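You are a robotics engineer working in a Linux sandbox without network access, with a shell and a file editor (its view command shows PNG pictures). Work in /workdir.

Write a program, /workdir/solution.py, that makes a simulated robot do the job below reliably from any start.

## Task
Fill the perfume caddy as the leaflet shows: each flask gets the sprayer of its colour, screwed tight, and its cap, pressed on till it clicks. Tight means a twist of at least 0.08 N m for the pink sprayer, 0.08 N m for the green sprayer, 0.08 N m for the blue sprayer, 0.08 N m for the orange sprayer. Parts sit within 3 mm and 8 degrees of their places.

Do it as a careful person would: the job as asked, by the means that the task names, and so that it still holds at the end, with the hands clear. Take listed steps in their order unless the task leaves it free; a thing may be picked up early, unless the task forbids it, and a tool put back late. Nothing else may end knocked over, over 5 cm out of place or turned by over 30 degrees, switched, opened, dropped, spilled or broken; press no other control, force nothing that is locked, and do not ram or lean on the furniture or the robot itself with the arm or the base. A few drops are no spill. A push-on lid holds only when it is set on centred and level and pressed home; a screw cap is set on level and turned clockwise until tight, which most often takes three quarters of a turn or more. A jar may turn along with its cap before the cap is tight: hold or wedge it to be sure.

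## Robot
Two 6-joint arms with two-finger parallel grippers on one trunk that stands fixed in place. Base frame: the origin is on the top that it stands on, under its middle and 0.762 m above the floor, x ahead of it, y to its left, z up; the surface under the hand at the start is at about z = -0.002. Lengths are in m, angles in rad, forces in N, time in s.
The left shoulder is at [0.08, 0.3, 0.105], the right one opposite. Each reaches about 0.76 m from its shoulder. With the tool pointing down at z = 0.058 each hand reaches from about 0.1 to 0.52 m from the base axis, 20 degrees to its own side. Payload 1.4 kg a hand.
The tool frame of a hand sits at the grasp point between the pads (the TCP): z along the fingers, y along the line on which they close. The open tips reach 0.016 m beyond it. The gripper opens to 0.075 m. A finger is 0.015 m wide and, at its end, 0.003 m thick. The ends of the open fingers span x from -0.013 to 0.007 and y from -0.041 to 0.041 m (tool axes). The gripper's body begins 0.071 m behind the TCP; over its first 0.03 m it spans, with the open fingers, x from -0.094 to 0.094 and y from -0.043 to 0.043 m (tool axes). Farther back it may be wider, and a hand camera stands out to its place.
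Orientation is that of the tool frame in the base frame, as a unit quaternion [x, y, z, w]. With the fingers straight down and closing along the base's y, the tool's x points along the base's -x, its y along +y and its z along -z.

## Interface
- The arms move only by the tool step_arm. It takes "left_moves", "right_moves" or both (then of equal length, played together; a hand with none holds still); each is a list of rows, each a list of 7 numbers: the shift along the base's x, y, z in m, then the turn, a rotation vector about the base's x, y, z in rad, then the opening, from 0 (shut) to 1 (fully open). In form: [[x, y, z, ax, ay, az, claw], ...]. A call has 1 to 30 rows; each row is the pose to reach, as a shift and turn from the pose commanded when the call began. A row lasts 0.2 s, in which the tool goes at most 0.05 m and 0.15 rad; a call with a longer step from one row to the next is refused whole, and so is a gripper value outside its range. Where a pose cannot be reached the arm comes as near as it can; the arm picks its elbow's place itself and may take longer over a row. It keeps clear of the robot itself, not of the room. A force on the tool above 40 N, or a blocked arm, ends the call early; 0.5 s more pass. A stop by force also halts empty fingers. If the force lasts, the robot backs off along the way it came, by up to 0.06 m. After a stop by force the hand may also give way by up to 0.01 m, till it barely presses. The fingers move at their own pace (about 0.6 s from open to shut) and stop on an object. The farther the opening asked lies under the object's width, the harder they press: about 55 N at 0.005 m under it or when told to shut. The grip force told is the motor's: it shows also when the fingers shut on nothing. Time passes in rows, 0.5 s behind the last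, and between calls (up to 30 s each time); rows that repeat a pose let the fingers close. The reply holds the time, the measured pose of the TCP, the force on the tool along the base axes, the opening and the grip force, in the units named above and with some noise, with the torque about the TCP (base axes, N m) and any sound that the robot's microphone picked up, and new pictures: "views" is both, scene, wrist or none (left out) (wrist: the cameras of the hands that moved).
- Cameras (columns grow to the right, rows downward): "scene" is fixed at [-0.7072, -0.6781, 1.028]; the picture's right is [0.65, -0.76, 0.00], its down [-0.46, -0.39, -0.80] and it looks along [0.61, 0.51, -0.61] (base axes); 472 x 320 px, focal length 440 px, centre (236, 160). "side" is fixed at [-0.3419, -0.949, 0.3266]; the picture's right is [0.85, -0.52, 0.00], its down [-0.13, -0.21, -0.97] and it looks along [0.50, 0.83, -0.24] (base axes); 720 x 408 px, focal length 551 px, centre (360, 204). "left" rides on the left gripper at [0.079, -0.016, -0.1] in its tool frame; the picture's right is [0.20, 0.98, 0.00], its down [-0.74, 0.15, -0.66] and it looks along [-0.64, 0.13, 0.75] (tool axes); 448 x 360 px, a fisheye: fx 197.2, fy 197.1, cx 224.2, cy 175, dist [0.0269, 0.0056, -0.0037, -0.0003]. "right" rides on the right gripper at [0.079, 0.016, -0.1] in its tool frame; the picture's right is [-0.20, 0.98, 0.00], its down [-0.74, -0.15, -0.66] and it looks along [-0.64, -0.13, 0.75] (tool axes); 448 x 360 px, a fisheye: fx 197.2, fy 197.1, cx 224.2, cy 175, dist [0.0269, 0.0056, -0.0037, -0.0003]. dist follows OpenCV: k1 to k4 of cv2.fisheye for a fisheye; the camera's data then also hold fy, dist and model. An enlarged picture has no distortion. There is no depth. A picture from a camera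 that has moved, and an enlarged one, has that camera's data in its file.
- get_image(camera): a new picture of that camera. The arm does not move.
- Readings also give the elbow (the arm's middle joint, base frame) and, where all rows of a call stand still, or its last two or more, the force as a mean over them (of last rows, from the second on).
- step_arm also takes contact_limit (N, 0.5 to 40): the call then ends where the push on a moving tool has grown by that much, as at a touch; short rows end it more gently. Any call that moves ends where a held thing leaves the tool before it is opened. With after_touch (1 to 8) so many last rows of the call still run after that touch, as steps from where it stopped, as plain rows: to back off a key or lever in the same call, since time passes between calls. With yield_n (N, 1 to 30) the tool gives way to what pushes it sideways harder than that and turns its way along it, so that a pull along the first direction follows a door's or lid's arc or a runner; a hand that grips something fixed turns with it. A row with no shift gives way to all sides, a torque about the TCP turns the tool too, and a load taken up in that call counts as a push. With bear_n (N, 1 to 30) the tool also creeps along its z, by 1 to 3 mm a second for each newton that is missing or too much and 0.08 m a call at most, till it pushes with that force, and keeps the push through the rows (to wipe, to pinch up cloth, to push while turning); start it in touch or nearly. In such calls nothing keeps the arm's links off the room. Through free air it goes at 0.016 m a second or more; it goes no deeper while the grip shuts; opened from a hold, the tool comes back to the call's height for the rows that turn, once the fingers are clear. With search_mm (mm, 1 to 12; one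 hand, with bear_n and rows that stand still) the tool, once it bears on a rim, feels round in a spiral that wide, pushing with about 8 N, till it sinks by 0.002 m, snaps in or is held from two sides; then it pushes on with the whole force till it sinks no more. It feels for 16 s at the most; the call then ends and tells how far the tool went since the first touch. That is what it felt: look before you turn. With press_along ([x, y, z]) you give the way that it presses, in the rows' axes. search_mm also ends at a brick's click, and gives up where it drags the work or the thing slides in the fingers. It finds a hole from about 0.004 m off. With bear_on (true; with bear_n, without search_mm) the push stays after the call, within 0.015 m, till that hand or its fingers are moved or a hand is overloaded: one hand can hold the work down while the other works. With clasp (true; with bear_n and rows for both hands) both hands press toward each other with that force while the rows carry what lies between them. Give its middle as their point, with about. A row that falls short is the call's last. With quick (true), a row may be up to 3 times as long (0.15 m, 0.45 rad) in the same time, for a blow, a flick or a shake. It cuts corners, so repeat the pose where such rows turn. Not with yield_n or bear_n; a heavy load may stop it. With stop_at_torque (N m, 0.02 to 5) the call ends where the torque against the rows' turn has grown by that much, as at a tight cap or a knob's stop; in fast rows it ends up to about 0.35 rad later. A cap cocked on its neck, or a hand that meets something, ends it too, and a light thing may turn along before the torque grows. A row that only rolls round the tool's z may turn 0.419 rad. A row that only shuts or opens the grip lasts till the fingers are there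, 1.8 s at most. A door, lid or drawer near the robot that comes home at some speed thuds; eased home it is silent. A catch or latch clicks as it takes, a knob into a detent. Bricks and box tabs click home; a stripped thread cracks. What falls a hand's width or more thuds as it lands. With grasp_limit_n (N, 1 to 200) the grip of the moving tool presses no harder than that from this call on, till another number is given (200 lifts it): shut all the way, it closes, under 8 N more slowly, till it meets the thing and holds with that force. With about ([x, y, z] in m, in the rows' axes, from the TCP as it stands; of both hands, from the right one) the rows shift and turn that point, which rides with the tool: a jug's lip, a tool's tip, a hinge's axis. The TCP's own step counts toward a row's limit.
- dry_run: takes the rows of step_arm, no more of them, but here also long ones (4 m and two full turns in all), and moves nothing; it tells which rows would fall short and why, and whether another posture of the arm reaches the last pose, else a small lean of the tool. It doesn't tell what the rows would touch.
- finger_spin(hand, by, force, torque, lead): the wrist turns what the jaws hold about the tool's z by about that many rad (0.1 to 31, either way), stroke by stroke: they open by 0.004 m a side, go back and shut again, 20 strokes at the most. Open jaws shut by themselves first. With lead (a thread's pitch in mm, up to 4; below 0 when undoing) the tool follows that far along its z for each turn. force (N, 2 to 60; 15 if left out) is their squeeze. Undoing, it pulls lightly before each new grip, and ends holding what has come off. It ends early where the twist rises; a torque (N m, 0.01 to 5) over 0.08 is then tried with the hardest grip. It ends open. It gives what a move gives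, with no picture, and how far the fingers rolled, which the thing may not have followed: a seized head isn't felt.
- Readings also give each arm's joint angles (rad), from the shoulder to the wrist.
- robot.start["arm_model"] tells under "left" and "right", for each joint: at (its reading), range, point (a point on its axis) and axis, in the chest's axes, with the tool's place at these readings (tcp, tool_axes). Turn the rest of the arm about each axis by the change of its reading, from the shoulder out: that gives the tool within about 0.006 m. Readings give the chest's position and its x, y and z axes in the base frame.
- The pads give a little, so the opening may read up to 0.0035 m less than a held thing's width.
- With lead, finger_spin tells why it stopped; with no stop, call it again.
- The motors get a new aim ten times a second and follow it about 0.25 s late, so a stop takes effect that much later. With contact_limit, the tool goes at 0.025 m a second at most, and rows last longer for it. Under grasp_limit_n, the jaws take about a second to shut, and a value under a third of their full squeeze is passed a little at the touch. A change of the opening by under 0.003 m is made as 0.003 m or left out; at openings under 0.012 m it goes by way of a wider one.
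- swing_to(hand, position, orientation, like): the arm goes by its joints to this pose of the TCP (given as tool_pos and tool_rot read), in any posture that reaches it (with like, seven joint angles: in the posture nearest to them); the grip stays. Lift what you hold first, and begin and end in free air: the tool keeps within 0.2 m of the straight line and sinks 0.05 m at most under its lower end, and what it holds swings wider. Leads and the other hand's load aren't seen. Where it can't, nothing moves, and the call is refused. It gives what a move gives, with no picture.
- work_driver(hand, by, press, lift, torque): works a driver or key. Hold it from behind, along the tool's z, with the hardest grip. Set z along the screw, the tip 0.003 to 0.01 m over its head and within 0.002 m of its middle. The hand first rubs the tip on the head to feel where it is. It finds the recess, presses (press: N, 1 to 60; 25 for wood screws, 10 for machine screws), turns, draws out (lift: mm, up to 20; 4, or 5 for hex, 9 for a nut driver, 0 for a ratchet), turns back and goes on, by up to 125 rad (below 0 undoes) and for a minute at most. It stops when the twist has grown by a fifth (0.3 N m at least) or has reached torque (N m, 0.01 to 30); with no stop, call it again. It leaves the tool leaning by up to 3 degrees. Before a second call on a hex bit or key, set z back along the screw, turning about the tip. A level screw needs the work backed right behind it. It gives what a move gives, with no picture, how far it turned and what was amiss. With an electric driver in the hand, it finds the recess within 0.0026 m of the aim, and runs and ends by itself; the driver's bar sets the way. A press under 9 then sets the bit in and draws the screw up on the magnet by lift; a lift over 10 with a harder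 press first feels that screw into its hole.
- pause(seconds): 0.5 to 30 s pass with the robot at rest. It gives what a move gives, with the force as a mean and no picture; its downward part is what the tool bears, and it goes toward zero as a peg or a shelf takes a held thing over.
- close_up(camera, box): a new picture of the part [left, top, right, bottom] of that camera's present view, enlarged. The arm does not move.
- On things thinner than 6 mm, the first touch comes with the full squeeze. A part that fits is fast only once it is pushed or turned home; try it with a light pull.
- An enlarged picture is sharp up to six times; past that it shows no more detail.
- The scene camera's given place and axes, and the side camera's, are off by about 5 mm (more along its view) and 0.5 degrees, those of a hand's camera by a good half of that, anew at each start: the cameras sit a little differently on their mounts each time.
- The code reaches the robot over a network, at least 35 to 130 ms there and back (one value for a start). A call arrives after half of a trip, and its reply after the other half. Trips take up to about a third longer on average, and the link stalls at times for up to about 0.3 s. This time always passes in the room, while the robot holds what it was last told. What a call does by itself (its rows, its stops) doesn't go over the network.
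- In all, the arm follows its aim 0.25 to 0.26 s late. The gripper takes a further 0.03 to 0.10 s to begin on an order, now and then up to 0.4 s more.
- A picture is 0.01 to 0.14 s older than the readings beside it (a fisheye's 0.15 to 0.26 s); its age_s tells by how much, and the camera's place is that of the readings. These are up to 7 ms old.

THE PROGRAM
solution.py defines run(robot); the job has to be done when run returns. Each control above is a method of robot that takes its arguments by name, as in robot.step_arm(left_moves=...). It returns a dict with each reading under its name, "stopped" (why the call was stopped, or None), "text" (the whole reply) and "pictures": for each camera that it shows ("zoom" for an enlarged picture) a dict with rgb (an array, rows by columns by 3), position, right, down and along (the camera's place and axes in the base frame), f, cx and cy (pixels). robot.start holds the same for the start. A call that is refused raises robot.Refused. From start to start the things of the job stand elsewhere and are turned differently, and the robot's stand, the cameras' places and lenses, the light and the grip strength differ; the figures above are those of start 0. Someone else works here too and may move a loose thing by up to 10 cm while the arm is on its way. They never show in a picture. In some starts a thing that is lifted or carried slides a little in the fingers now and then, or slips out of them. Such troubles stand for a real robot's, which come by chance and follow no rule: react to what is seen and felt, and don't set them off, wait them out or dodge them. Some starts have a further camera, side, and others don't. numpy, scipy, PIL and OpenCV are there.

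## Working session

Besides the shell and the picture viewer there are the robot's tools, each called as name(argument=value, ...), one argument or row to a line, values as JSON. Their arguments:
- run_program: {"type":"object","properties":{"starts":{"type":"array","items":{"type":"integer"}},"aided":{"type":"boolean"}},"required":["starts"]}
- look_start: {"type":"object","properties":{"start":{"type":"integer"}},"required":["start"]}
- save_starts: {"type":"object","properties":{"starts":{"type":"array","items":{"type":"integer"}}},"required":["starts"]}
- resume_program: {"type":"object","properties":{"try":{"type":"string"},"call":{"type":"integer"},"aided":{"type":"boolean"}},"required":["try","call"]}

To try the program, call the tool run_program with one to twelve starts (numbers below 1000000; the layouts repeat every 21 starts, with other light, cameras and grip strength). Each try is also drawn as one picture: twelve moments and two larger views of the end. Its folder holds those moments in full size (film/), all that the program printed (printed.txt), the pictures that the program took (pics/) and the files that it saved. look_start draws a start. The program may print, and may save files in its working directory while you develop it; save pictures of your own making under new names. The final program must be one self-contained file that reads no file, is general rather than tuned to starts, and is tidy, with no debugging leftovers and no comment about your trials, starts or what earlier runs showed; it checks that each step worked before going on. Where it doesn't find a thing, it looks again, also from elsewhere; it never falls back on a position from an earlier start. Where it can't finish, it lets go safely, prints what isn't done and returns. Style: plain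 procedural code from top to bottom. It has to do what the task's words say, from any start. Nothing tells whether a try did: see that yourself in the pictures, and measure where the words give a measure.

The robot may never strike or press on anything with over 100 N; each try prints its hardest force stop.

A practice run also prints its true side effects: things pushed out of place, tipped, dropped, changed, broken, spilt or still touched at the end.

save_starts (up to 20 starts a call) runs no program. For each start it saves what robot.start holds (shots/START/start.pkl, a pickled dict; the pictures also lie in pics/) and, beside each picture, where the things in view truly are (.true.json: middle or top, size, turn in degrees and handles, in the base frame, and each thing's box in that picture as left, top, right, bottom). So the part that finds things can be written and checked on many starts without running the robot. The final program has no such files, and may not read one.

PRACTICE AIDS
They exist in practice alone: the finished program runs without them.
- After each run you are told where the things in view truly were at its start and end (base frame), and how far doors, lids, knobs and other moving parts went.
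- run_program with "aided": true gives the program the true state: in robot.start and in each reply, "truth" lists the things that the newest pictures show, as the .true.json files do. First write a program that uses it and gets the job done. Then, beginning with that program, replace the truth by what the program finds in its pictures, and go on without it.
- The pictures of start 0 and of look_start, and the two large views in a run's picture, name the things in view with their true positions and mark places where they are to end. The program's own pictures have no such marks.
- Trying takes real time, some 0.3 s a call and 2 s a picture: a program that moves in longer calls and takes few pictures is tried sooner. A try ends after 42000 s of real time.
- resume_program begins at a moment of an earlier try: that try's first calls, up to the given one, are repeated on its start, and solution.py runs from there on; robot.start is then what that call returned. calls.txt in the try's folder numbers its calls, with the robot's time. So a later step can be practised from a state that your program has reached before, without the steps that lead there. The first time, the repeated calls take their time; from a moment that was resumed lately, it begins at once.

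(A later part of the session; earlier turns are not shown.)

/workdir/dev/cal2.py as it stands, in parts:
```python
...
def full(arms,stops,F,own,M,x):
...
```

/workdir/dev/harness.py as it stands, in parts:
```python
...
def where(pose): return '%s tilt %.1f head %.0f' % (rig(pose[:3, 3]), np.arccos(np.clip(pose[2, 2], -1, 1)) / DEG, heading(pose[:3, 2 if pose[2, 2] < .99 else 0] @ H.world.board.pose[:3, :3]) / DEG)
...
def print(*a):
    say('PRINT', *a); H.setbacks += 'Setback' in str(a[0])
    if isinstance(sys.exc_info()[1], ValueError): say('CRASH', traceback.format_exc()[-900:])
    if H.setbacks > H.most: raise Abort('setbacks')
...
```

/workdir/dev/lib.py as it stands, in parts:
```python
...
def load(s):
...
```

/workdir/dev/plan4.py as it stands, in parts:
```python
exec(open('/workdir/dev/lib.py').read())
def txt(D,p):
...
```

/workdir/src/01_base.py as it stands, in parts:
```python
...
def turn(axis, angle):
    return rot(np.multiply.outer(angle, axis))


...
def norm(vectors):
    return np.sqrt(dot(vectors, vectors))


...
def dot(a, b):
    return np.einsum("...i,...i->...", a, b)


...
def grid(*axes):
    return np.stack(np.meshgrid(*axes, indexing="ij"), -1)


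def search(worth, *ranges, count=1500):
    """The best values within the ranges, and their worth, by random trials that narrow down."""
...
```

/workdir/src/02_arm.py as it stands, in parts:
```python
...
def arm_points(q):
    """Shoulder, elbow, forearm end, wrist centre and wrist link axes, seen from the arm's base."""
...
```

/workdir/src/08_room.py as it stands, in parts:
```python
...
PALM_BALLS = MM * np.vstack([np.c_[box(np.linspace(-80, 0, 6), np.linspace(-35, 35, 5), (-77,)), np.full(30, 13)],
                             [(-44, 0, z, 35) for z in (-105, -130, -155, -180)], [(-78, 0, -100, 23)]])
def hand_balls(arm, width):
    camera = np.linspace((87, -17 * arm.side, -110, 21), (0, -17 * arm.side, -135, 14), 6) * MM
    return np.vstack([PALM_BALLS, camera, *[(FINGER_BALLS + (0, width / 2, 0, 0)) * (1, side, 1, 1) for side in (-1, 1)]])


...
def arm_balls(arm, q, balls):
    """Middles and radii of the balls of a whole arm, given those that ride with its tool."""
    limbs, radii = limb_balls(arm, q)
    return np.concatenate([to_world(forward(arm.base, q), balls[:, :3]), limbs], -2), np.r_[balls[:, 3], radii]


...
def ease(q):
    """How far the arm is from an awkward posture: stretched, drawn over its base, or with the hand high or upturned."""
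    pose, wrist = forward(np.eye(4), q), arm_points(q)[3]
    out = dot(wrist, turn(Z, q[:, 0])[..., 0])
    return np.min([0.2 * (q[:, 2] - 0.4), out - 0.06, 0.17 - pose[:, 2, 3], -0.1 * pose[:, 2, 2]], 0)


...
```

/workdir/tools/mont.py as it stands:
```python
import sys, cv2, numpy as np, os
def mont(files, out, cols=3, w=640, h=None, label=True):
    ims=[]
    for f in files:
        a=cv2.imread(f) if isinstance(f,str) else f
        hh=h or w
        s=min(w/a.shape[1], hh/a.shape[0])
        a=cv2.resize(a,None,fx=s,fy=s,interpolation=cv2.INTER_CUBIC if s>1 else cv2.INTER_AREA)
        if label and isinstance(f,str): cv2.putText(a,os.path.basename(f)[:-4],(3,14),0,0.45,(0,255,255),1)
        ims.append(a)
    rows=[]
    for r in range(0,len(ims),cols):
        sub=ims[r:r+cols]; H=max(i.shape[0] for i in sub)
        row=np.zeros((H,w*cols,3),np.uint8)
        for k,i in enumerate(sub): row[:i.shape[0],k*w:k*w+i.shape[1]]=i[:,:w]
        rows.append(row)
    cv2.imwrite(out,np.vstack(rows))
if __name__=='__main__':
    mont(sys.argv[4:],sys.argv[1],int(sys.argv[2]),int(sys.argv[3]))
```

```bash
cd /workdir && cat src/10_looking.py; cat dev/harness.py; cat tools/b.sh
```

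```text
# ---------------------------------------------------------------- moving and looking

# Tool poses high over the table for the first survey: x, y, z (m), look and lean (degrees).
SURVEY = dict(
    right=[(0.27, -0.30, 0.15, 0, 0), (0.22, -0.41, 0.15, -5, 0), (0.28, -0.46, 0.17, -60, -10),
           (0.36, -0.42, 0.15, -115, 20), (0.39, -0.44, 0.16, -10, -8), (0.37, -0.42, 0.15, 75, 10),
           (0.22, -0.43, 0.15, 65, 20), (0.30, -0.29, 0.15, 95, 25), (0.30, -0.13, 0.14, 135, 5),
           (0.26, -0.03, 0.17, 60, -10), (0.265, -0.04, 0.14, -35, 18), (0.24, -0.16, 0.17, 0, -8),
           (0.29, -0.20, 0.14, -80, -15), (0.28, -0.27, 0.13, 30, 8)],
    left=[(0.27, 0.30, 0.15, 0, 0), (0.21, 0.28, 0.15, 40, 0), (0.33, 0.28, 0.15, 100, 20),
          (0.34, 0.32, 0.17, -15, -8), (0.32, 0.30, 0.15, -95, 25), (0.22, 0.24, 0.15, -70, 0),
          (0.30, 0.12, 0.14, -135, 5), (0.27, -0.04, 0.16, -90, -15), (0.26, -0.07, 0.17, -45, -22),
          (0.26, 0.04, 0.135, 30, 18), (0.28, 0.14, 0.14, 65, -15), (0.24, 0.16, 0.15, -5, 0)])
ALIKE, STILL_THERE = 0.33, 0.22
BOARD_CREEP, SLIDING = np.array([MM, MM, 0, 0, 0, 0.1 * DEG]), np.array([0.01, 0.01, 1e-5, 1e-5, 1e-5, 0.03])


class Setback(Exception):
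    """A step that didn't work out, and may be tried anew."""


def survey_joints(arm):
    rows = np.array(SURVEY[arm.name])
    return inverse(arm.base, tool_pose(rows[:, :3], rows[:, 3] * DEG, rows[:, 4] * DEG))


def straight(arm, pose, pace=0.4, **options):
    return follow(arm, inverse(arm.base, line(aim(arm), pose)), pace, **options)


def set_opening(arm, opening, **options):
    send(arm, [arm.command], opening, **options)


def go(world, arm, goal):
    """Moves to these joint angles by a clear way."""
    path = plan_path(world, arm, goal)
    if path is None:
        raise Setback(f"no clear way for the {arm.name} arm")
    for q in path:
        stopped = follow(arm, q, 0.7 if arm.held else 1.0)
        if stopped:
            raise Setback(f"the {arm.name} arm stopped on its way: {stopped}")


def park(world, arm):
    if span(joints(arm) - parking_joints(arm)) > 0.03:
        go(world, arm, parking_joints(arm))


def scenery(world, *parts):
    """Everything but the given parts that may hide something from a camera."""
    return others_than(world, *parts) + [body for arm in world.arms for body in hand_bodies(tool(arm), arm.width)]


def survey(robot):
    """Looks over the table with both hands, calibrates the arms and finds the things."""
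    left, right = arms = [make_arm(robot, name) for name in ("left", "right")]
    left.other, right.other, stops = right, left, []
    for arm in arms:
        straight(arm, tool_pose([0.25, 0.3 * arm.side, 0.15]), 1.0)
    for arm in (right, left):
        for q in survey_joints(arm):
            follow(arm, q)
            stops.append(make_stop(arm, overview(arm)))
        follow(arm, parking_joints(arm))
    matches, wide = match_stops(stops), [stop.views[0] for stop in stops]
    align_stops(stops, matches)
    origin = find_rig(wide)
    board, caddy = rig = [make_body("board", board_solids(), origin), make_body("caddy", caddy_solids(), origin)]
    adopt(align_to_rig(stops, rig, (8 * MM, 5 * MM, 3 * MM), matches))
    parts = [make_part(kind, colour) for kind in ("flask", "sprayer", "cap") for colour in COLOURS]
    world = Record(arms=arms, origin=origin, rig=rig, board=board, caddy=caddy, chest=find_chest(wide, rig),
                   shunned=make_body("shunned", shunned_solids(), origin), in_doubt=False,
                   parts=parts + [make_part("funnel"), make_part("dropper")])
    for arm in arms:
        learn_light(arm, wide, origin)
        arm.doubt[BASE, BASE] += np.diag(BOARD_CREEP ** 2)
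    space, views = paint_space(wide, world), [view for stop in stops for view in stop.views]
    for part in world.parts:
        part.guesses = [fit.pose for fit in sightings(world, part, views, space) if fit.likeness > ALIKE - 0.08]
        part.pose = part.guesses.pop(0) if part.guesses else None
    note_clutter(world, space)
    return world


def resting_view(arm):
    """The wide picture, once the arm has come to rest."""
    send(arm, [arm.command])
    return wide_view(arm)


def overview(arm):
    return [resting_view(arm), zoom_view(arm, [100, 8, 230, 160]), zoom_view(arm, [218, 8, 348, 160])]


def take_bearings(world, arm, views):
    """Trims the arm's calibration on the rig for this posture, and notes parts that have gone."""
    stop = make_stop(arm, views)
    align_to_rig([stop], world.rig, (4 * MM, 2.5 * MM), others=scenery(world, *world.rig))
    arm.slack = stop.slack
    carry_along(arm)
    eye = stop.pose[:3, 3]
    for part in world.parts:
        if part.pose is not None and norm(part.pose[:3, 3] - eye) < 0.35:
            points = to_world(part.pose, (part.core.corners + part.core.middle) / 2)
            if in_picture(views[0], points).all() and not hidden(points, eye, scenery(world, part), 2 * MM).any():
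                bare = look_up(painted(views[0], "ground"), project(views[0], points)).mean() > 0.8
                part.missed = part.missed + 1 if bare else 0
    return views


def look(world, arm, points):
    """An enlarged picture of the points."""
    return take_bearings(world, arm, [view for view in (resting_view(arm), view_of(arm, points)) if view])[-1]


def viewpoint(world, arm, points, blocking, unlike=(), steep=0.65, nearest=0.16):
    """Joint angles from which the arm's camera sees the points, along none of the `unlike` lines."""
    middle, here, balls, others = points.mean(0), joints(arm), riding_balls(arm), others_than(world, arm.held)

    def aimed(facing, lean, skew, apart, up, aside):
        target = arm.mount[:3, 3] + unit(np.stack([up, aside, 1 + 0 * up], -1)) * apart[..., None]
        return frame(middle, turn(Z, facing) @ turn(X, skew) @ turn(Y, lean) @ DOWN) @ frame(-target)

    def worth(*values):
        poses = aimed(*values)
        q, eyes = inverse(arm.base, poses), (poses @ arm.mount)[:, :3, 3]
        lowest = (poses @ frame([(0, 0, 0.016), (-0.095, 0, -0.048)])[:, None])[..., 2, 3].min(0) - world.board.pose[2, 3]
        total = (HOPELESS - 20 * values[3] - 3 * span(q - here) - 6 * np.abs(unit(eyes - middle)[:, 2] - steep)
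                 - 10 * ramp(lowest, 0.052, 0.02))
        for sight in unlike:
            total -= 12 * np.maximum(np.abs(unit(eyes - middle) @ unit(sight)) - 0.5, 0)
        good = joint_room(arm, q) > 0.08
        total[good] += np.minimum(clearance(world, arm, q[good], balls, others, arm.other) / MM - 17, 0) - HOPELESS
        total[good] -= 14 * np.mean([hidden(eyes[good], point, blocking, 2 * MM) for point in points], 0)
        return total

    values, _ = search(worth, (-3.1, 3.1), (-1.1, 0.7), (-0.6, 0.6), (nearest, 0.34), (-0.45, -0.05), (-0.3, 0.3))
    q = inverse(arm.base, aimed(*values))
    if clearance(world, arm, q[None], balls, others, arm.other)[0] < 8 * MM:
        raise Setback(f"no place for the {arm.name} arm to look from")
    return q


def check_rig(world):
    """When in doubt, looks whether the caddy has moved, alone or with the board, and moves along what they bear."""
    if not world.in_doubt:
        return
    arm, views, world.in_doubt = nearest_arm(world, world.caddy.pose[:3, 3]), [], False
    park(world, arm.other)
    set_calibration(arm, arm.belief)
    corners = to_world(world.caddy.pose, world.caddy.solids[0].corners)
    for _ in range(3):
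        sights = [view.pose[:3, 3] - corners.mean(0) for view in views[::3]]
        go(world, arm, viewpoint(world, arm, corners, [], sights, 0.8, 0.25))
        views += overview(arm)

    def support(body, spread=SLIDING, reaches=(3 * MM,)):
        return refine(body, views, spread, reaches, others_than(world, *world.rig))

    fits = [placed(world.caddy, shifted(pose, (world.origin - pose)[2, 3] * Z)) for pose in (world.caddy.pose, *find_bar(views[::3]))]
    pose = max(fits, key=lambda fit: support(fit, reaches=(*FAR_REACHES, 3 * MM))).pose
    if norm(to_world(pose, world.caddy.solids[0].corners) - corners).mean() < 2.5 * MM:
        return
    both = make_body("rig", world.board.solids + world.caddy.solids, pose)
    support(both, reaches=(5 * MM, 3 * MM))
    together = support(placed(world.board, both.pose), SLIDING / 100) > support(placed(world.board, world.board.pose), SLIDING / 100)
    change = (both.pose if together else pose) @ invert(world.caddy.pose)
    on_board = [part for part in world.parts if together and part.pose is not None and part is not arm.held
                and ground_under(world, part.pose[:3, 3]) > world.origin[2, 3] + (TABLE_TOP + 1) * MM]
    for body in [*world.rig, *on_board] if together else [world.caddy] + [part for part in world.parts if part.seated]:
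        body.pose = change @ body.pose


def confirm(world, body, views, spread):
    """Trims the pose of a body that was seen before, if it is still there."""
    if 0 < refine(body, views, np.multiply(spread, MM), (3 * MM, 2 * MM), scenery(world, body)) < STILL_THERE:
        body.seated = False
        raise Setback(f"the {body.name} is no longer where it was")


def spine(part):
    """A few points along the part's axis."""
    return to_world(part.pose, np.outer(np.linspace(part.corners[:, 2].min(), part.corners[:, 2].max(), 7)[1:-1], Z))


def surroundings(part, margin):
    return (to_world(part.pose, part.corners)[::3, None] + box(*[(-margin, margin)] * 3)).reshape(-1, 3)


def nearest_arm(world, point):
    return min(world.arms, key=lambda arm: norm(arm.base[:3, 3] - point))


def find_mouth(cap, views, others):
    """Turns a cap end over end if the views speak for its bore being at the other end."""
    poses, evidence = [cap.pose, cap.pose @ frame(0.4 * MM * Z, turn(Y, np.pi))], []
    for pose in poses:
        bore = make_body("bore", cap.solids[1:], pose)
        facing = [view for view in views if unit(pose[:3, 3] - view.pose[:3, 3]) @ pose[:3, 2] > 0.4]
        support = refine(bore, facing, np.repeat([0.4 * MM, 0.03], 3), (2 * MM,), others)
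        evidence.append(support - 0.3 if support else 0)
    cap.pose = poses[np.argmax(evidence)]
    return evidence


def inspect(world, part):
    """Looks from two sides or more at where the part is thought to be, and tells whether it is there."""
    arm, others, part.views = nearest_arm(world, part.pose[:3, 3]), others_than(world, part), []
    park(world, arm.other)

    def look_from_elsewhere(unlike):
        go(world, arm, viewpoint(world, arm, spine(part), others, unlike))
        part.views.append(look(world, arm, surroundings(part, 14 * MM)))

    look_from_elsewhere([])
    for _ in range(2):
        look_from_elsewhere([view.pose[:3, 3] - part.pose[:3, 3] for view in part.views])
        _, poses = likely_poses(world, part, part.views, to_world(part.pose, part.core.middle))
        fit = fit_part(part, [part.pose] + poses, part.views, others)
        moved, part.pose, part.likeness, part.missed = norm(spine(fit) - spine(part)).max(), fit.pose, fit.likeness, 0
        if fit.likeness < ALIKE - 0.1 or fit.likeness > ALIKE + 0.1 and moved < 8 * MM:
            break
    if part.kind == "cap" and part.likeness > ALIKE:
        if abs(part.pose[2, 2]) < 0.7:
            look_from_elsewhere([Z, np.cross(Z, part.pose[:3, 2])])
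            refine(part, part.views, np.repeat([2 * MM, 0.1], 3), others=others)
        find_mouth(part, part.views, others)
    return part.likeness > ALIKE


def try_guesses(world, part, guesses):
    """Inspects the guessed poses in turn till the part is found."""
    for part.pose in guesses:
        try:
            if inspect(world, part):
                return True
        except Setback as setback:
            print(setback)
    part.pose = None
    return False


def guesses_from(world, part, stops):
    space = paint_space([views[0] for views in stops], world)
    return [fit.pose for fit in sightings(world, part, sum(stops, []), space) if fit.likeness > ALIKE - 0.08]


def locate(world, part):
    """Finds the part: where it was thought to be, else around there, else anywhere on the table."""
    stops, guesses, part.guesses = [], part.guesses, []
    if part.pose is not None:
        around = part.pose[:3, 3] * (1, 1, 0) + box((-0.06, 0, 0.06), (-0.06, 0, 0.06), (world.board.pose[2, 3] - 0.015,))
        if try_guesses(world, part, [part.pose] + guesses):
            return
        arm = nearest_arm(world, around[4])
        for _ in range(4):
            sights = [views[0].pose[:3, 3] - around[4] for views in stops]
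            go(world, arm, viewpoint(world, arm, around, others_than(world), sights, 0.8, 0.27))
            stops.append(take_bearings(world, arm, [resting_view(arm), view_of(arm, 2 * around - around[4])]))
        if try_guesses(world, part, guesses_from(world, part, stops)[:2]):
            return
    for arm in world.arms:
        park(world, arm.other)
        places = survey_joints(arm)
        for q in places[clearance(world, arm, places, riding_balls(arm), others_than(world), arm.other) > 0.012]:
            go(world, arm, q)
            stops.append(take_bearings(world, arm, overview(arm)))
    if not try_guesses(world, part, guesses_from(world, part, stops)):
        raise Setback(f"the {part.name} is nowhere to be seen")


# ================================================================ DEV HARNESS
import pickle, os, time, traceback, functools, sys
np.set_printoptions(suppress=True, precision=1, linewidth=200)
class Abort(BaseException): pass
H = Record(part=None, setbacks=0, most=8, calls=0, truth={}, time=0, depth=0, world=None, n=0, out=open('log.txt', 'w'), last=None, start=int(os.getcwd().split('start')[-1].split('_')[0]) if 'start' in os.getcwd() else -1)
def say(*a):
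    H.out.write('%4d %6.1f %s%s\n' % (H.calls, H.time, ' ' * H.depth, ' '.join(str(x) for x in a))); H.out.flush()
class Spy:
    def __init__(s, r): s.r = r; s.start = r.start; s.Refused = r.Refused; s.note(r.start)
    def note(s, rep):
        H.time = rep.get('time', H.time)
        for t in rep.get('truth', []):
            if 'tilt' not in t or 'centre' not in t or 'yaw' not in t or 'nail' in t['name']: continue
            w = t['name'].split(); n = (w[0] + ' ' + w[-1]) if w[0] in COLOURS else 'funnel' if 'funnel' in w else t['name']; old = H.truth.get(n); H.truth[n] = dict(t, call=H.calls)
            if old and H.world and n != H.part and (norm(np.subtract(old['centre'], t['centre'])) > .0025 or abs(old['tilt'] - t['tilt']) > 8): say('MOVED', n, 'since', old['call'], rig(np.array(old['centre']) - H.world.bias), 'tilt', old['tilt'], '->', true(n))
            elif old and not H.world and norm(np.subtract(old['centre'], t['centre'])) > .004: say('MOVED in survey', n, old['centre'], t['centre'])
    def __getattr__(s, n):
        def f(**k):
            if H.calls > 2600 or H.time > 3600: raise Abort('too long')
            H.calls += 1; rep = getattr(s.r, n)(**k); s.note(rep); H.last = rep if 'left_width' in rep or 'right_width' in rep else H.last or {}
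            extra = [l for l in rep['text'].split('\n') if l.strip() and not l.startswith(('time', 'left_', 'right_', 'chest', 'truth')) and 'joints allow' not in l]
            if n not in ('get_image', 'close_up') and (rep['stopped'] or extra or n != 'step_arm'): say('!!', n, rep['stopped'], ' / '.join(extra)[:500])
            return rep
        return f
def rig(p): return to_local(H.world.origin, p) * 1000
def where(pose): return '%s tilt %.1f head %.0f' % (rig(pose[:3, 3]), np.arccos(np.clip(pose[2, 2], -1, 1)) / DEG, heading(pose[:3, 2 if pose[2, 2] < .99 else 0] @ H.world.board.pose[:3, :3]) / DEG)
def true(name):
    t = H.truth.get(name)
    if not t: return ''
    return 'TRUE@%d %s tilt %s yaw %s' % (t['call'], rig(np.array(t['centre']) - H.world.bias), t['tilt'], t['yaw'])
def mid(p):
    c = to_world(p.pose, (p.corners.min(0) + p.corners.max(0)) / 2); return 'mid %s' % rig(c)
def overlay(v, bodies, others=()):
    im = np.ascontiguousarray((255 * (v.rgb[..., ::-1] / 255.) ** .75).astype(np.uint8))
    for b in bodies:
        for u in project(v, outline(v, b, others).points): cv2.circle(im, tuple((u * 8).round().astype(int).tolist()), 7, (0, 255, 255), -1, cv2.LINE_AA, 3)
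    return im
def snap(tag, views, bodies=(), others=()):
    ims = [overlay(v, bodies, others) for v in views]; h = 400
    cv2.imwrite('v%04d_%s.jpg' % (H.calls, tag.replace(' ', '_')), np.hstack([cv2.resize(i, (int(i.shape[1] * h / i.shape[0]), h), interpolation=cv2.INTER_AREA) for i in ims]))
class Packer(pickle.Pickler):
    def persistent_id(s, o): return 'robot' if isinstance(o, Spy) else None
def dump(name, obj):
    with open(name, 'wb') as f: Packer(f).dump(obj)
def undump(name, robot=None):
    u = pickle.Unpickler(open(name, 'rb')); u.persistent_load = lambda _: robot; return u.load()
def checkpoint(world, tag):
    keep = [getattr(p, 'views', None) for p in world.parts]
    for p in world.parts: p.views = []
    dump('c%04d.pkl' % H.calls, world); say('CHECKPOINT', tag)
    for p, v in zip(world.parts, keep): p.views = v
def restore(robot, name, call):
    H.world = undump('/workdir/runs/%s/c%04d.pkl' % (name, call), robot); H.calls = call; return H.world
def watch(name, after=None, before=None):
    if name not in globals(): return
    f = globals()[name]
    @functools.wraps(f)
    def g(*a, **k):
        if before: before(*a, **k)
        H.depth += 1
        try: r = f(*a, **k)
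        except Setback as e:
            if not getattr(e, 'told', 0): say('SETBACK in', name, ':', e); e.told = 1
            raise
        finally: H.depth -= 1
        if after: after(r, *a, **k)
        return r
    globals()[name] = g
def d6(e): return '%s%s' % (e[:3] * 1000, e[3:] / DEG)
def _survey(w, robot):
    H.world = w; t = H.truth.get('perfume caddy')
    w.bias = np.array(t['centre']) + [0, 0, .0105] - w.caddy.pose[:3, 3] if t else np.zeros(3)
    say('survey: bias', w.bias * 1000, 'rig', w.origin[:3, 3] * 1000)
    for p in w.parts: say(' ', p.name, p.pose is not None and where(p.pose) + ' ' + mid(p), true(p.name))
watch('survey', _survey)
def _align(c, stops, *a, **k): H.support = '%.2f/%d' % (c.support, c.samples)
watch('align_to_rig', _align)
def _prelook(w, arm, *a): H.cam = forward(nudged(arm.given_base, arm.belief[BASE]), arm.driven + joint_error(arm.driven, arm.belief))
watch('look', lambda v, w, arm, *a: say('look', arm.name, 'trim', d6(difference(tool(arm), H.cam)), H.support), _prelook)
def _inspect(r, w, p):
    H.part = None
    say('inspect', p.name, r, '%.2f' % p.likeness, where(p.pose), mid(p), true(p.name)); snap('insp ' + p.name, p.views, [p], others_than(w, p))
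watch('inspect', _inspect)
watch('choose_pick', lambda k, w, p: k.worth > HOPELESS and say('pick', k.arm.name, 'worth %.0f w%.0f h%.0f d%.0f lean %.0f skew %.0f slant %.0f pitch %.0f swivel %.0f' % (k.worth, k.hold.width * 1e3, *k.values[:2] * 1e3, *k.values[3:6] / DEG, pitch_in_hand(k.tool, p.pose) / DEG, k.values[7] / DEG)))
def grip_text(arm): return 'w %.1f grip %s pitch %.1f side %.1f' % (arm.width * 1e3, arm.grip[:3, 3] * 1e3, pitch_in_hand(np.eye(4), arm.grip) / DEG, arm.grip[1, 2] / DEG)
def _take(arm, w, p): say('took', p.name, grip_text(arm))
watch('take', _take, lambda w, p: setattr(H, 'part', p.name))
def _refine(r, b, views, spread, *a, **k):
    if sys._getframe(2).f_code.co_name == 'confirm':
        say('refine', sys._getframe(3).f_code.co_name, b.name, '%.2f' % r, d6(difference(b.pose, H.before)))
        if sys._getframe(3).f_code.co_name == 'take' or r < .3: snap('hover ' + b.name, views, [b], scenery(H.world, b))
watch('refine', _refine, lambda b, *a, **k: setattr(H, 'before', b.pose))
watch('find_mouth', lambda r, *a: say('mouth', np.array(r) * 100))
watch('twist', lambda r, arm: r > .07 and say('twist %.2f %.2f' % (r, arm.torque[2]), 'facing %.0f' % (heading(-tool(arm)[:3, 0]) / DEG)))
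watch('pressing', None, lambda arm, q, f, p: f[2] < 0 and say('press', f[2], 'F', arm.force, d6(difference(tool(arm), forward(arm.base, q)))))
watch('lower', lambda r, arm, goal, h: say('lower', r, d6(difference(tool(arm), goal))))
watch('choose_stopover', lambda r, *a: say('stopover %.0f' % r.worth, where(r.released)))
watch('work_loose', lambda r, w, arm: say('loose', grip_text(arm)))
watch('check_rig', lambda r, w: H.doubt and say('NOTE check_rig', d6(difference(w.board.pose, w.origin)), d6(difference(w.caddy.pose, w.origin)), true('perfume caddy')), lambda w: setattr(H, 'doubt', w.in_doubt))
for _n in ('look_over', 'screw', 'press', 'bring', 'recover', 'locate', 'set_in', 'put_down'): watch(_n)
watch('work_on', lambda r, w, p: say('DONE' if finished(p) else 'FAILED', p.name), lambda w, p: checkpoint(w, p.name))
def _grip(r, w, arm, *a):
    p = arm.held; say('check_grip', grip_text(arm), 'like %.2f' % likeness(p, p.views, scenery(w, p)), 'views', len(p.views), mid(p), true(p.name)); snap('grip ' + p.name, p.views, [p, w.caddy], scenery(w, p, w.caddy))
watch('check_grip', _grip)
watch('home_in', lambda r, arm, goal, *a: say('home_in', d6(difference(tool(arm), goal))))
watch('straight', lambda r, arm, goal, *a, **k: H.world and say('straight', arm.name[0], rig(goal[:3, 3]), 'miss', d6(difference(tool(arm), goal)), 'F', arm.force, 'w %.1f' % (arm.width * 1e3)))
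def _t(*a): H.t0 = time.process_time()
watch('plan_path', lambda r, w, arm, g: (r is None or len(r) > 1) and say('path', arm.name, r and len(r), '%.1fs' % (time.process_time() - H.t0)), _t)

_print = print
def print(*a):
    say('PRINT', *a); H.setbacks += 'Setback' in str(a[0])
    if isinstance(sys.exc_info()[1], ValueError): say('CRASH', traceback.format_exc()[-900:])
    if H.setbacks > H.most: raise Abort('setbacks')
def verdict():
    w = H.world; c = H.truth.get('perfume caddy'); n = open('log.txt').read()
    _print('setbacks', n.count('PRINT Setback'), 'unfinished', [p.name for p in w.parts if not finished(p)])
_run = run
def run(robot):
    try: _run(Spy(robot))
    except Abort as e: say('ABORT', e); _print('ABORT', e)
    except Exception as e: say('CRASH', repr(e), [(f.name, f.lineno) for f in traceback.extract_tb(e.__traceback__) if f.name != 'g']); _print('CRASH', repr(e))
    checkpoint(H.world, 'end'); verdict()
#!/bin/bash
cd /workdir; cat src/*.py dev/harness.py "$@" > solution.py; python3 -m pyflakes solution.py 2>/dev/null | head; python3 -c "compile(open('solution.py').read(),'s','exec')"
```

```bash
cd /workdir && cat dev/e11.py; cat dev/lib.py | head -60; python3 - <<'E'
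import pickle,collections,re
d=pickle.load(open('runs/030_start19/dry.pkl','rb'))
print(len(d)); print(d[0])
c=collections.Counter(re.sub(r'[-\d.]+','#',t)[:150] for _,_,t in d)
for k,v in c.most_common(10): print(v,k)
E
```

```text
def run(robot):
    l,r=[make_arm(robot,n) for n in('left','right')]; l.other,r.other=r,l; out=[]
    for a in(l,r): straight(a,tool_pose([.25,.3*a.side,.15]),1.); follow(a,parking_joints(a))
    for a in (r,l):
        follow(a,inverse(a.base,tool_pose([.25,.25*a.side,.12]))); n=0
        while n<(260 if a is r else 100):
            p=frame([RANDOM.uniform(.12,.36),a.side*RANDOM.uniform(-.1,.5),RANDOM.uniform(.02,.16)],turn(Z,RANDOM.uniform(-3.14,3.14))@turn(X,RANDOM.uniform(-.4,.4))@turn(Y,RANDOM.uniform(-1.2,1.))@DOWN)
            q=inverse(a.given_base,p)
            if np.minimum(q-JOINT_LOW,JOINT_HIGH-q).min()<.05: continue
            m,rad=limb_balls(a,q); w=arm_points(q)[3]
            if norm(w[:2])>.15 and norm(m[:,:2]).min()>.17: continue
            try: t=robot.dry_run(**{a.name+'_moves':[[*difference(x,a.command),1] for x in forward(a.given_base,np.linspace(a.q,q,4)[1:])]})['text']
            except robot.Refused as e: t='REF '+str(e)
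            out.append((a.name,q,t)); n+=1
        follow(a,parking_joints(a))
    pickle.dump(out,open('dry.pkl','wb')); _print(len(out),[o[2][:200] for o in out[:4]])
import glob,pickle,sys,time,os
try: os.remove("/tmp/m.png")
except OSError: pass
sys.path.insert(0,'/workdir/tools'); from mont import mont
for _f in sorted(glob.glob('/workdir/src/*.py')): exec(compile(open(_f).read(),_f,'exec'))
np.set_printoptions(suppress=True,precision=2,linewidth=200)
STARTS=eval(os.environ.get("ST","[s for s in range(20) if s!=17]"))
def load(s):
    D=pickle.load(open(f'/workdir/data/s{s}.pkl','rb'))
    robot=Record(start=D['start'])
    arms={n:make_arm(robot,n) for n in('left','right')}
    views=[]
    for d in D['views']:
        a=arms[d['arm']]; a.driven=d['q']; a.width=d['width']
        v=make_view(a,d['lens']); v.tag=d['tag']; v.q=d['q']; v.stop=(d['arm'],d['stop']); v.other=d['other']; views.append(v)
    return arms,views,D['truth']
def loadc(s,key='c'):
    arms,views,T=load(s); C=pickle.load(open(f'/workdir/data/{key}{s}.pkl','rb')); ids=list(dict.fromkeys(v.stop for v in views))
    for v in views: v.pose=C['P'][ids.index(v.stop)]
    for k,a in enumerate(arms.values()):
        if key=='f': a.mount=nudged(C['mount'][k],C['x'][14*k+6:14*k+12])
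        else: set_calibration(a,C['cal'][k])
    return arms,views,T
def draw(v,bodies,others=(),scale=1,crop=None):
    im=cv2.resize((255*(v.rgb[...,::-1]/255.)**.75).astype(np.uint8),None,fx=scale,fy=scale,interpolation=cv2.INTER_CUBIC)
    for b in bodies:
        e=outline(v,b,others)
        for u in (project(v,e.points)+.5)*scale-.5: cv2.circle(im,tuple((u*8).round().astype(int)),7,(0,255,255),-1,cv2.LINE_AA,3)
    if crop is not None:
        u=project(v,to_world(bodies[0].pose,bodies[0].corners))*scale; lo=np.clip(u.min(0)-crop,0,np.array(im.shape[1::-1])-9).astype(int); hi=np.maximum(u.max(0)+crop,lo+8).astype(int); im=im[lo[1]:hi[1],lo[0]:hi[0]]
    return im
def kind_of(n): return n.split()[-1]
def truth_pose(t):
    k=kind_of(t['name']); R=turn(Z,t['yaw']*DEG)
    if k=='caddy': return frame([*t['centre'][:2],np.mean([t["foot_top_z"][0]+.028,t["centre"][2]+.0105,t["foot_top_z"][1]-.007])],R)
    return frame(t['centre'],R)
def local_edges(views,body,reach,others=()):
    e=gather_edges(views,body,reach,others)
    if e is None: return None
    e.points=to_local(body.pose,e.points); e.across=e.across@body.pose[:3,:3]; return e
def cat_edges(L):
    L=[vars(e) for e in L if e is not None]; return Record(**{k:np.concatenate([e[k] for e in L]) for k in L[0]})
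def sub_edges(e,m): return Record(**{k:v[m] for k,v in vars(e).items()})
def extents(body,E,tols=(1.5,1,.7,.5,.4,.3,.3,.3)):
    own=np.repeat(np.arange(len(body.solids)),[len(p.samples) for p in body.solids])[E.index]
    for k,p in enumerate(body.solids):
        e=sub_edges(E,own==k)
        if len(e.points)<10: continue
        half=np.ptp(p.corners,axis=0)/2; J=np.c_[e.across,e.across*(e.points-p.middle)/half*(half>.0003)]; x=np.zeros(6)
        for tol in np.repeat(tols,3):
            o,m=nearest_edges(e,J@x,tol*MM); w=J.T*m/edge_noise(e)**2; x=np.linalg.solve(w@J+np.eye(6)*1e6,w@o)
        print(k,p.paint,len(o),'merit %.2f'%m.mean(),'mid',(p.middle+x[:3])*1000,'half',(half+x[3:])*1000,'z',(p.middle[2]+x[2]+np.r_[-1,1]*(half[2]+x[5]))*1000)
def tomo(items,rr,zz,square=False,res=.1,span=8):
    """items: (view,pose). Edge energy over (r,z) in mm."""
    R=np.arange(*rr,res)*MM; H=np.arange(*zz,res)*MM; acc=np.zeros((len(H),len(R))); G=grid(H,R)
    for v,pose in items:
        im=cv2.GaussianBlur(np.log(v.rgb.astype(np.float32)+15),(0,0),1.0); eye=to_local(pose,v.pose[:3,3])
        for k in range(24):
            a=(k//6*90 if square else k*15)*DEG; u=np.r_[np.cos(a),np.sin(a),0]; t=np.cross(Z,u)
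            p=u*R.mean()+Z*H.mean()+(t*(k%6-2.5)/2.5*span*MM if square else 0); ac=unit(np.cross(t,eye-p))
360
('right', array([1.22998132, 0.29741472, 2.00265853, 1.22369377, 0.07221372,
       0.31722091]), 'every row is in reach')
215 every row is in reach
55 right hand would fall short: row # (row #: the arm would meet the robot's body; short by # m and # rad; no clear posture reaches the last pose from he
32 right hand would fall short: row #, # (row #: the arm would meet the robot's body; short by # m and # rad; no clear posture reaches the last pose from
17 left hand would fall short: row # (row #: the arm would meet the robot's body; short by # m and # rad; no clear posture reaches the last pose from her
8 left hand would fall short: row #, # (row #: the arm would meet the robot's body; short by # m and # rad; no clear posture reaches the last pose from 
7 right hand would fall short: row # (row #: joint # at its end (# is at the shoulder); short by # m and # rad; another posture of the arm reaches the l
6 right hand would fall short: row # (row #: the arm would meet the robot's body; short by # m and # rad; another posture of the arm reaches the last po
6 right hand would fall short: row #, # (row #: the arm would meet the robot's body; short by # m and # rad; another posture of the arm reaches the last
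6 left hand would fall short: row # (row #: joint # at its end (# is at the shoulder); short by # m and # rad; another posture of the arm reaches the la
4 left hand would fall short: row #, # (row #: the arm would meet the robot's body; short by # m and # rad; another posture of the arm reaches the last 
```

```bash
cd /workdir && cat > dev/dry1.py <<'E'
exec(open('/workdir/dev/lib.py').read())
import re
d=pickle.load(open('runs/030_start19/dry.pkl','rb'))
arms,_,_=load(19)
rows=[]
for n,q,t in d:
    a=arms[n]; a.base=a.given_base
    bad='meet the robot' in t
    m=re.search(r'short by ([\d.]+) m and ([\d.]+)',t)
    balls=hand_balls(a,.075)
    mid,rad=arm_balls(a,q[None],balls); mid=mid[0]
    outer=np.r_[0:len(PALM_BALLS)+6,len(balls)-1:len(balls)+3]
    own=(norm(mid[outer,None]-mid[None,-7:])-rad[outer,None]-rad[-7:]).min()
    sh,el,end,wr,link=arm_points(q); u=turn(Z,q[0])[:,0]
    rows.append([bad,own,ease(q[None])[0],dot(wr,u),dot(end,u),wr[2],end[2],(norm(mid[:,:2])-rad).min(),*q, float(m[1]) if m else 0, float(m[2]) if m else 0, n=='left'])
R=np.array(rows); np.save('/tmp/R.npy',R)
np.set_printoptions(precision=3)
import matplotlib; matplotlib.use('Agg'); import matplotlib.pyplot as P
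f,ax=P.subplots(2,3,figsize=(15,10)); c=np.where(R[:,0]>0,'r','g')
for A,(i,j) in zip(ax.flat,[(1,2),(3,5),(7,1),(9,10),(3,7),(8,7)]): A.scatter(R[:,i],R[:,j],c=c,s=10); A.set_title(str((i,j))); A.grid()
P.tight_layout(); P.savefig('/tmp/m.png',dpi=80)
print([t for _,_,t in d if 'meet' in t][:3])
E
python3 dev/dry1.py
```

```text
Traceback (most recent call last):
  File "/workdir/dev/dry1.py", line 18, in <module>
    import matplotlib; matplotlib.use('Agg'); import matplotlib.pyplot as P
    ^^^^^^^^^^^^^^^^^
ModuleNotFoundError: No module named 'matplotlib'
```

View /tmp/m.png

```text
The path /tmp/m.png does not exist. Please provide a valid path.
```

```bash
cd /workdir && cat > tools/scat.py <<'E'
import numpy as np,cv2
def scat(items,bad,out='/tmp/m.png',S=400):
    ims=[]
    for name,x,y in items:
        im=np.full((S,S,3),255,np.uint8); f=lambda v:(v-v.min())/(np.ptp(v)+1e-9)
        for u,v,b in zip(f(x),f(y),bad): cv2.circle(im,(int(30+u*(S-50)),int(S-30-v*(S-60))),2,(0,0,255) if b else (0,160,0),-1)
        for k in range(5):
            cv2.putText(im,'%.3g'%(x.min()+np.ptp(x)*k/4),(int(10+k/4*(S-60)),S-8),0,.35,(0,0,0)); cv2.putText(im,'%.3g'%(y.min()+np.ptp(y)*k/4),(0,int(S-30-k/4*(S-60))),0,.35,(0,0,0))
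        cv2.putText(im,name,(100,15),0,.5,(0,0,0)); ims.append(im)
    while len(ims)%3: ims.append(ims[0]*0)
    cv2.imwrite(out,np.vstack([np.hstack(ims[k:k+3]) for k in range(0,len(ims),3)]))
E
python3 - <<'E'
import sys; sys.path.insert(0,'/workdir/tools')
from scat import *
R=np.load('/tmp/R.npy'); N='bad own ease wr_out end_out wr_z end_z trunk q1 q2 q3 q4 q5 q6'.split()
scat([(N[i]+' / '+N[j],R[:,i],R[:,j]) for i,j in [(1,2),(3,5),(7,1),(9,10),(3,7),(8,7)]],R[:,0]>0)
E
```

```text
(no output)
```

View /tmp/m.png

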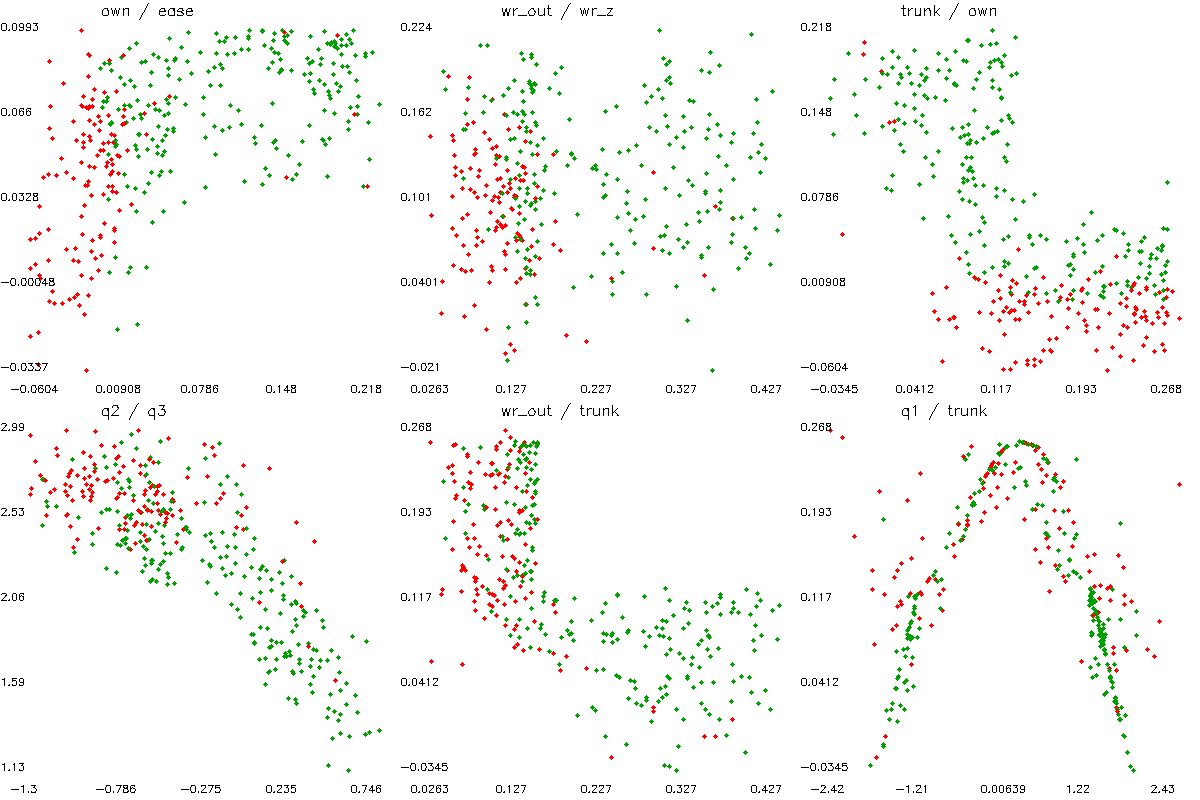

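```bash
cd /workdir && cat > dev/dry2.py <<'E'
exec(open('/workdir/dev/lib.py').read())
import re
d=pickle.load(open('runs/030_start19/dry.pkl','rb'))
arms,_,_=load(19)
np.set_printoptions(precision=2)
L=[]
for n,q,t in d:
    a=arms[n]; a.base=a.given_base
    bad='meet the robot' in t
    m=re.search(r'short by ([\d.]+) m and ([\d.]+)',t)
    balls=hand_balls(a,.075)
    mid,rad=arm_balls(a,q[None],balls); mid=mid[0]
    outer=np.r_[0:len(PALM_BALLS)+6,len(balls)-1:len(balls)+6]
    D=(norm(mid[outer,None]-mid[None,-7:])-rad[outer,None]-rad[-7:]); i,j=np.unravel_index(D.argmin(),D.shape)
    T=norm(mid[:,:2])-rad; k=T.argmin()
    L.append((D.min(),bad,n[0],i,j,'%.0f'%(T.min()*1000),k-len(balls),mid[k]*1000,q,t[28:45] if bad else '',m and m.groups()))
print(len(PALM_BALLS))
for l in sorted(L,key=lambda l:l[0]):
    if l[1] and l[0]>0.0: print('%.0f'%(l[0]*1000),*l[2:])
print('good below 0', np.sort([l[0]*1000 for l in L if not l[1]])[:60].round())
E
python3 dev/dry2.py
```

```text
35
0 r 20 5 136 12 [ -24.4  -181.91  310.97] [-0.95 -0.68  2.48  1.35 -0.02  1.13]  row 3 (row 3: th ('0.034', '0.559')
1 l 47 3 122 -104 [ 75.56 112.43 143.46] [-0.91 -1.3   2.96  0.39  0.4   0.61] row 2, 3 (row 2:  ('0.042', '0.506')
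1 r 15 5 173 12 [ 124.57 -182.98  319.68] [-2.08 -0.62  2.66  1.16 -0.6   0.81]  row 3 (row 3: th ('0.044', '0.733')
2 r 0 5 122 12 [  74.16 -153.21  309.08] [-1.67 -0.69  2.47  1.45 -0.44  1.24]  row 3 (row 3: th ('0.017', '0.419')
2 r 4 6 142 0 [ 131.69 -126.11  136.39] [ 1.18 -0.38  2.73  0.95  0.61 -1.54]  row 3 (row 3: th ('0.014', '0.524')
2 r 14 5 234 -201 [ 141.88 -213.76  145.97] [ 0.51 -0.63  2.57  1.2  -0.02 -1.63]  row 3 (row 3: th ('0.013', '0.279')
2 r 41 5 54 0 [ 64.22 -68.77 140.65] [ 1.55 -0.09  2.46  1.26  0.17 -1.2 ]  row 3 (row 3: th ('0.024', '0.663')
3 r 4 4 251 15 [   1.41 -299.09  211.05] [-0.02 -0.64  2.47  1.47  0.63 -1.84]  row 3 (row 3: th ('0.025', '0.384')
4 r 10 6 262 12 [  55.93 -305.14  368.66] [-2.24 -0.05  2.8   0.93 -0.79  0.92]  row 2, 3 (row 2: ('0.004', '0.07')
5 r 35 6 183 12 [-122.22 -196.01  234.94] [-0.52 -1.06  2.77  0.42 -0.15 -0.41]  row 2, 3 (row 2: ('0.01', '0.07')
5 r 44 5 111 12 [  47.27 -151.72  307.96] [-1.49 -0.69  2.82  0.91 -1.11 -1.6 ]  row 2, 3 (row 2: ('0.041', '0.367')
5 r 35 6 257 18 [  79.3  -294.75  105.  ] [ 0.27 -1.02  2.74  0.46 -0.1  -0.46]  row 3 (row 3: th ('0.016', '0.454')
6 r 10 5 143 12 [  49.99 -184.52  331.32] [-1.48 -0.54  2.69  1.09 -0.57  1.12]  row 3 (row 3: th ('0.018', '0.384')
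6 r 0 5 184 12 [-101.95 -208.76  270.26] [-0.51 -0.89  2.45  1.34 -0.33  1.98]  row 3 (row 3: th ('0.008', '0.314')
7 r 41 6 67 4 [-56.4  -92.71 158.21] [ 2.08  0.26  2.48  1.24  0.51 -0.8 ]  row 2, 3 (row 2: ('0.004', '0.087')
7 l 37 5 239 15 [-34.02 285.04 169.44] [ 0.16 -1.06  2.68  0.88  0.63  1.07] row 2, 3 (row 2:  ('0.006', '0.175')
8 r 35 5 166 12 [ -47.2  -209.04  314.54] [-0.7  -0.65  2.54  0.92  0.13 -0.59]  row 3 (row 3: th ('0.062', '0.14')
9 r 19 5 228 -201 [ 142.75 -206.79  134.75] [ 0.59 -0.85  2.71  0.98  0.03 -1.45]  row 3 (row 3: th ('0.003', '0.07')
9 r 35 6 208 12 [ -28.09 -254.88  340.67] [-0.47 -0.47  2.61  0.94 -1.04 -1.24]  row 3 (row 3: th ('0.013', '0.471')
10 r 35 6 229 -7 [ 169.8  -173.32  188.52] [-0.05 -0.95  2.73  0.67 -0.98 -0.89]  row 2, 3 (row 2: ('0.009', '0.209')
11 l 4 5 127 12 [ 40.82 169.99 321.26] [ 1.42 -0.61  2.55  1.32  0.82 -1.17] row 3 (row 3: the ('0.004', '0.087')
11 r 25 4 100 12 [  -3.6  -148.41  293.93] [-1.17 -0.77  2.45  1.43 -0.46  0.7 ]  row 3 (row 3: th ('0.003', '0.175')
12 l 47 3 90 0 [ 62.79 114.4   96.04] [-1.56 -0.23  2.9   0.51 -0.89  1.8 ] row 3 (row 3: the ('0.013', '1.326')
13 r 35 6 123 12 [   5.28 -171.41  315.18] [-1.17 -0.65  2.8   0.35 -0.68 -0.55]  row 2, 3 (row 2: ('0.016', '0.07')
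14 l 0 6 94 0 [ 74.06 112.17 180.8 ] [-1.5  -0.55  2.68  0.95 -0.18  1.67] row 3 (row 3: the ('0.048', '4.171')
14 r 25 5 189 -200 [  75.62 -195.83  212.91] [ 0.27 -0.4   2.45  1.27 -0.39  0.53]  row 3 (row 3: th ('0.01', '0.035')
15 r 25 5 150 -200 [ 106.08 -134.18  143.62] [ 0.49 -0.59  2.54  1.12  0.11  1.33]  row 3 (row 3: th ('0.008', '0.052')
17 l 0 6 113 0 [ 85.07 127.26 178.16] [-1.43 -0.65  2.75  0.9  -0.58  1.42] row 3 (row 3: the ('0.018', '0.436')
20 l 38 5 199 -104 [139.25 161.03 186.6 ] [-0.11 -1.07  2.74  0.67  0.93  1.  ] row 2, 3 (row 2:  ('0.009', '0.192')
30 l 0 6 77 0 [ 16.65 116.09 191.85] [-1.8  -0.59  2.68  0.9  -0.51  1.47] row 3 (row 3: the ('0.021', '1.71')
32 r 0 6 214 12 [  67.51 -252.99  360.2 ] [-1.73 -0.26  2.74  0.84 -0.94  1.34]  row 3 (row 3: th ('0.022', '1.344')
38 r 4 6 129 0 [ 120.85 -117.5   191.62] [ 1.25 -0.58  2.69  0.84  0.53 -1.47]  row 3 (row 3: th ('0.003', '0.07')
51 l 35 3 -23 0 [  3.12  16.26 119.54] [-1.77  0.18  2.27  1.2  -0.58  0.6 ] row 3 (row 3: the ('0.016', '0.262')
115 l 47 1 -4 4 [ 37.59   2.45 212.28] [-1.65  0.28  2.15  0.09 -1.09 -0.98] row 3 (row 3: the ('0.047', '0.14')
120 r 47 0 17 -7 [ 18.77 -24.3   99.34] [ 1.57  0.05  2.04  0.94  0.15 -1.01]  row 3 (row 3: th ('0.007', '0.052')
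121 r 47 0 21 -202 [ 54.3  -14.24 177.33] [1.55 0.29 2.02 1.31 1.08 1.89]  row 3 (row 3: th ('0.003', '0.017')
131 l 47 0 -5 5 [ 35.72  -9.14 286.62] [-1.65  0.33  1.8   0.89 -0.84 -1.35] row 3 (row 3: the ('0.08', '0.227')
139 r 47 0 10 6 [ 49.99  15.89 286.81] [ 1.6   0.49  1.61  1.2   0.19 -1.42]  row 3 (row 3: th ('0.039', '0.262')
good below 0 [-5. -3. -2. -1.  0.  0.  1.  2.  2.  2.  3.  3.  3.  4.  5.  5.  6.  7.  7.  8.  8.  8.  9. 10. 12. 12. 13. 14. 14. 15. 16. 17. 17. 18. 19. 19. 19. 20. 20. 22. 22. 22. 23. 24. 24. 25. 25. 25. 26.
 26. 27. 27. 27. 28. 28. 30. 31. 31. 32. 32.]
```

```bash
cd /workdir && python3 tools/mont.py /tmp/m.png 2 720 start0/pics/000_scene.png start0/pics/000_side.png
```

```text
(no output)
```

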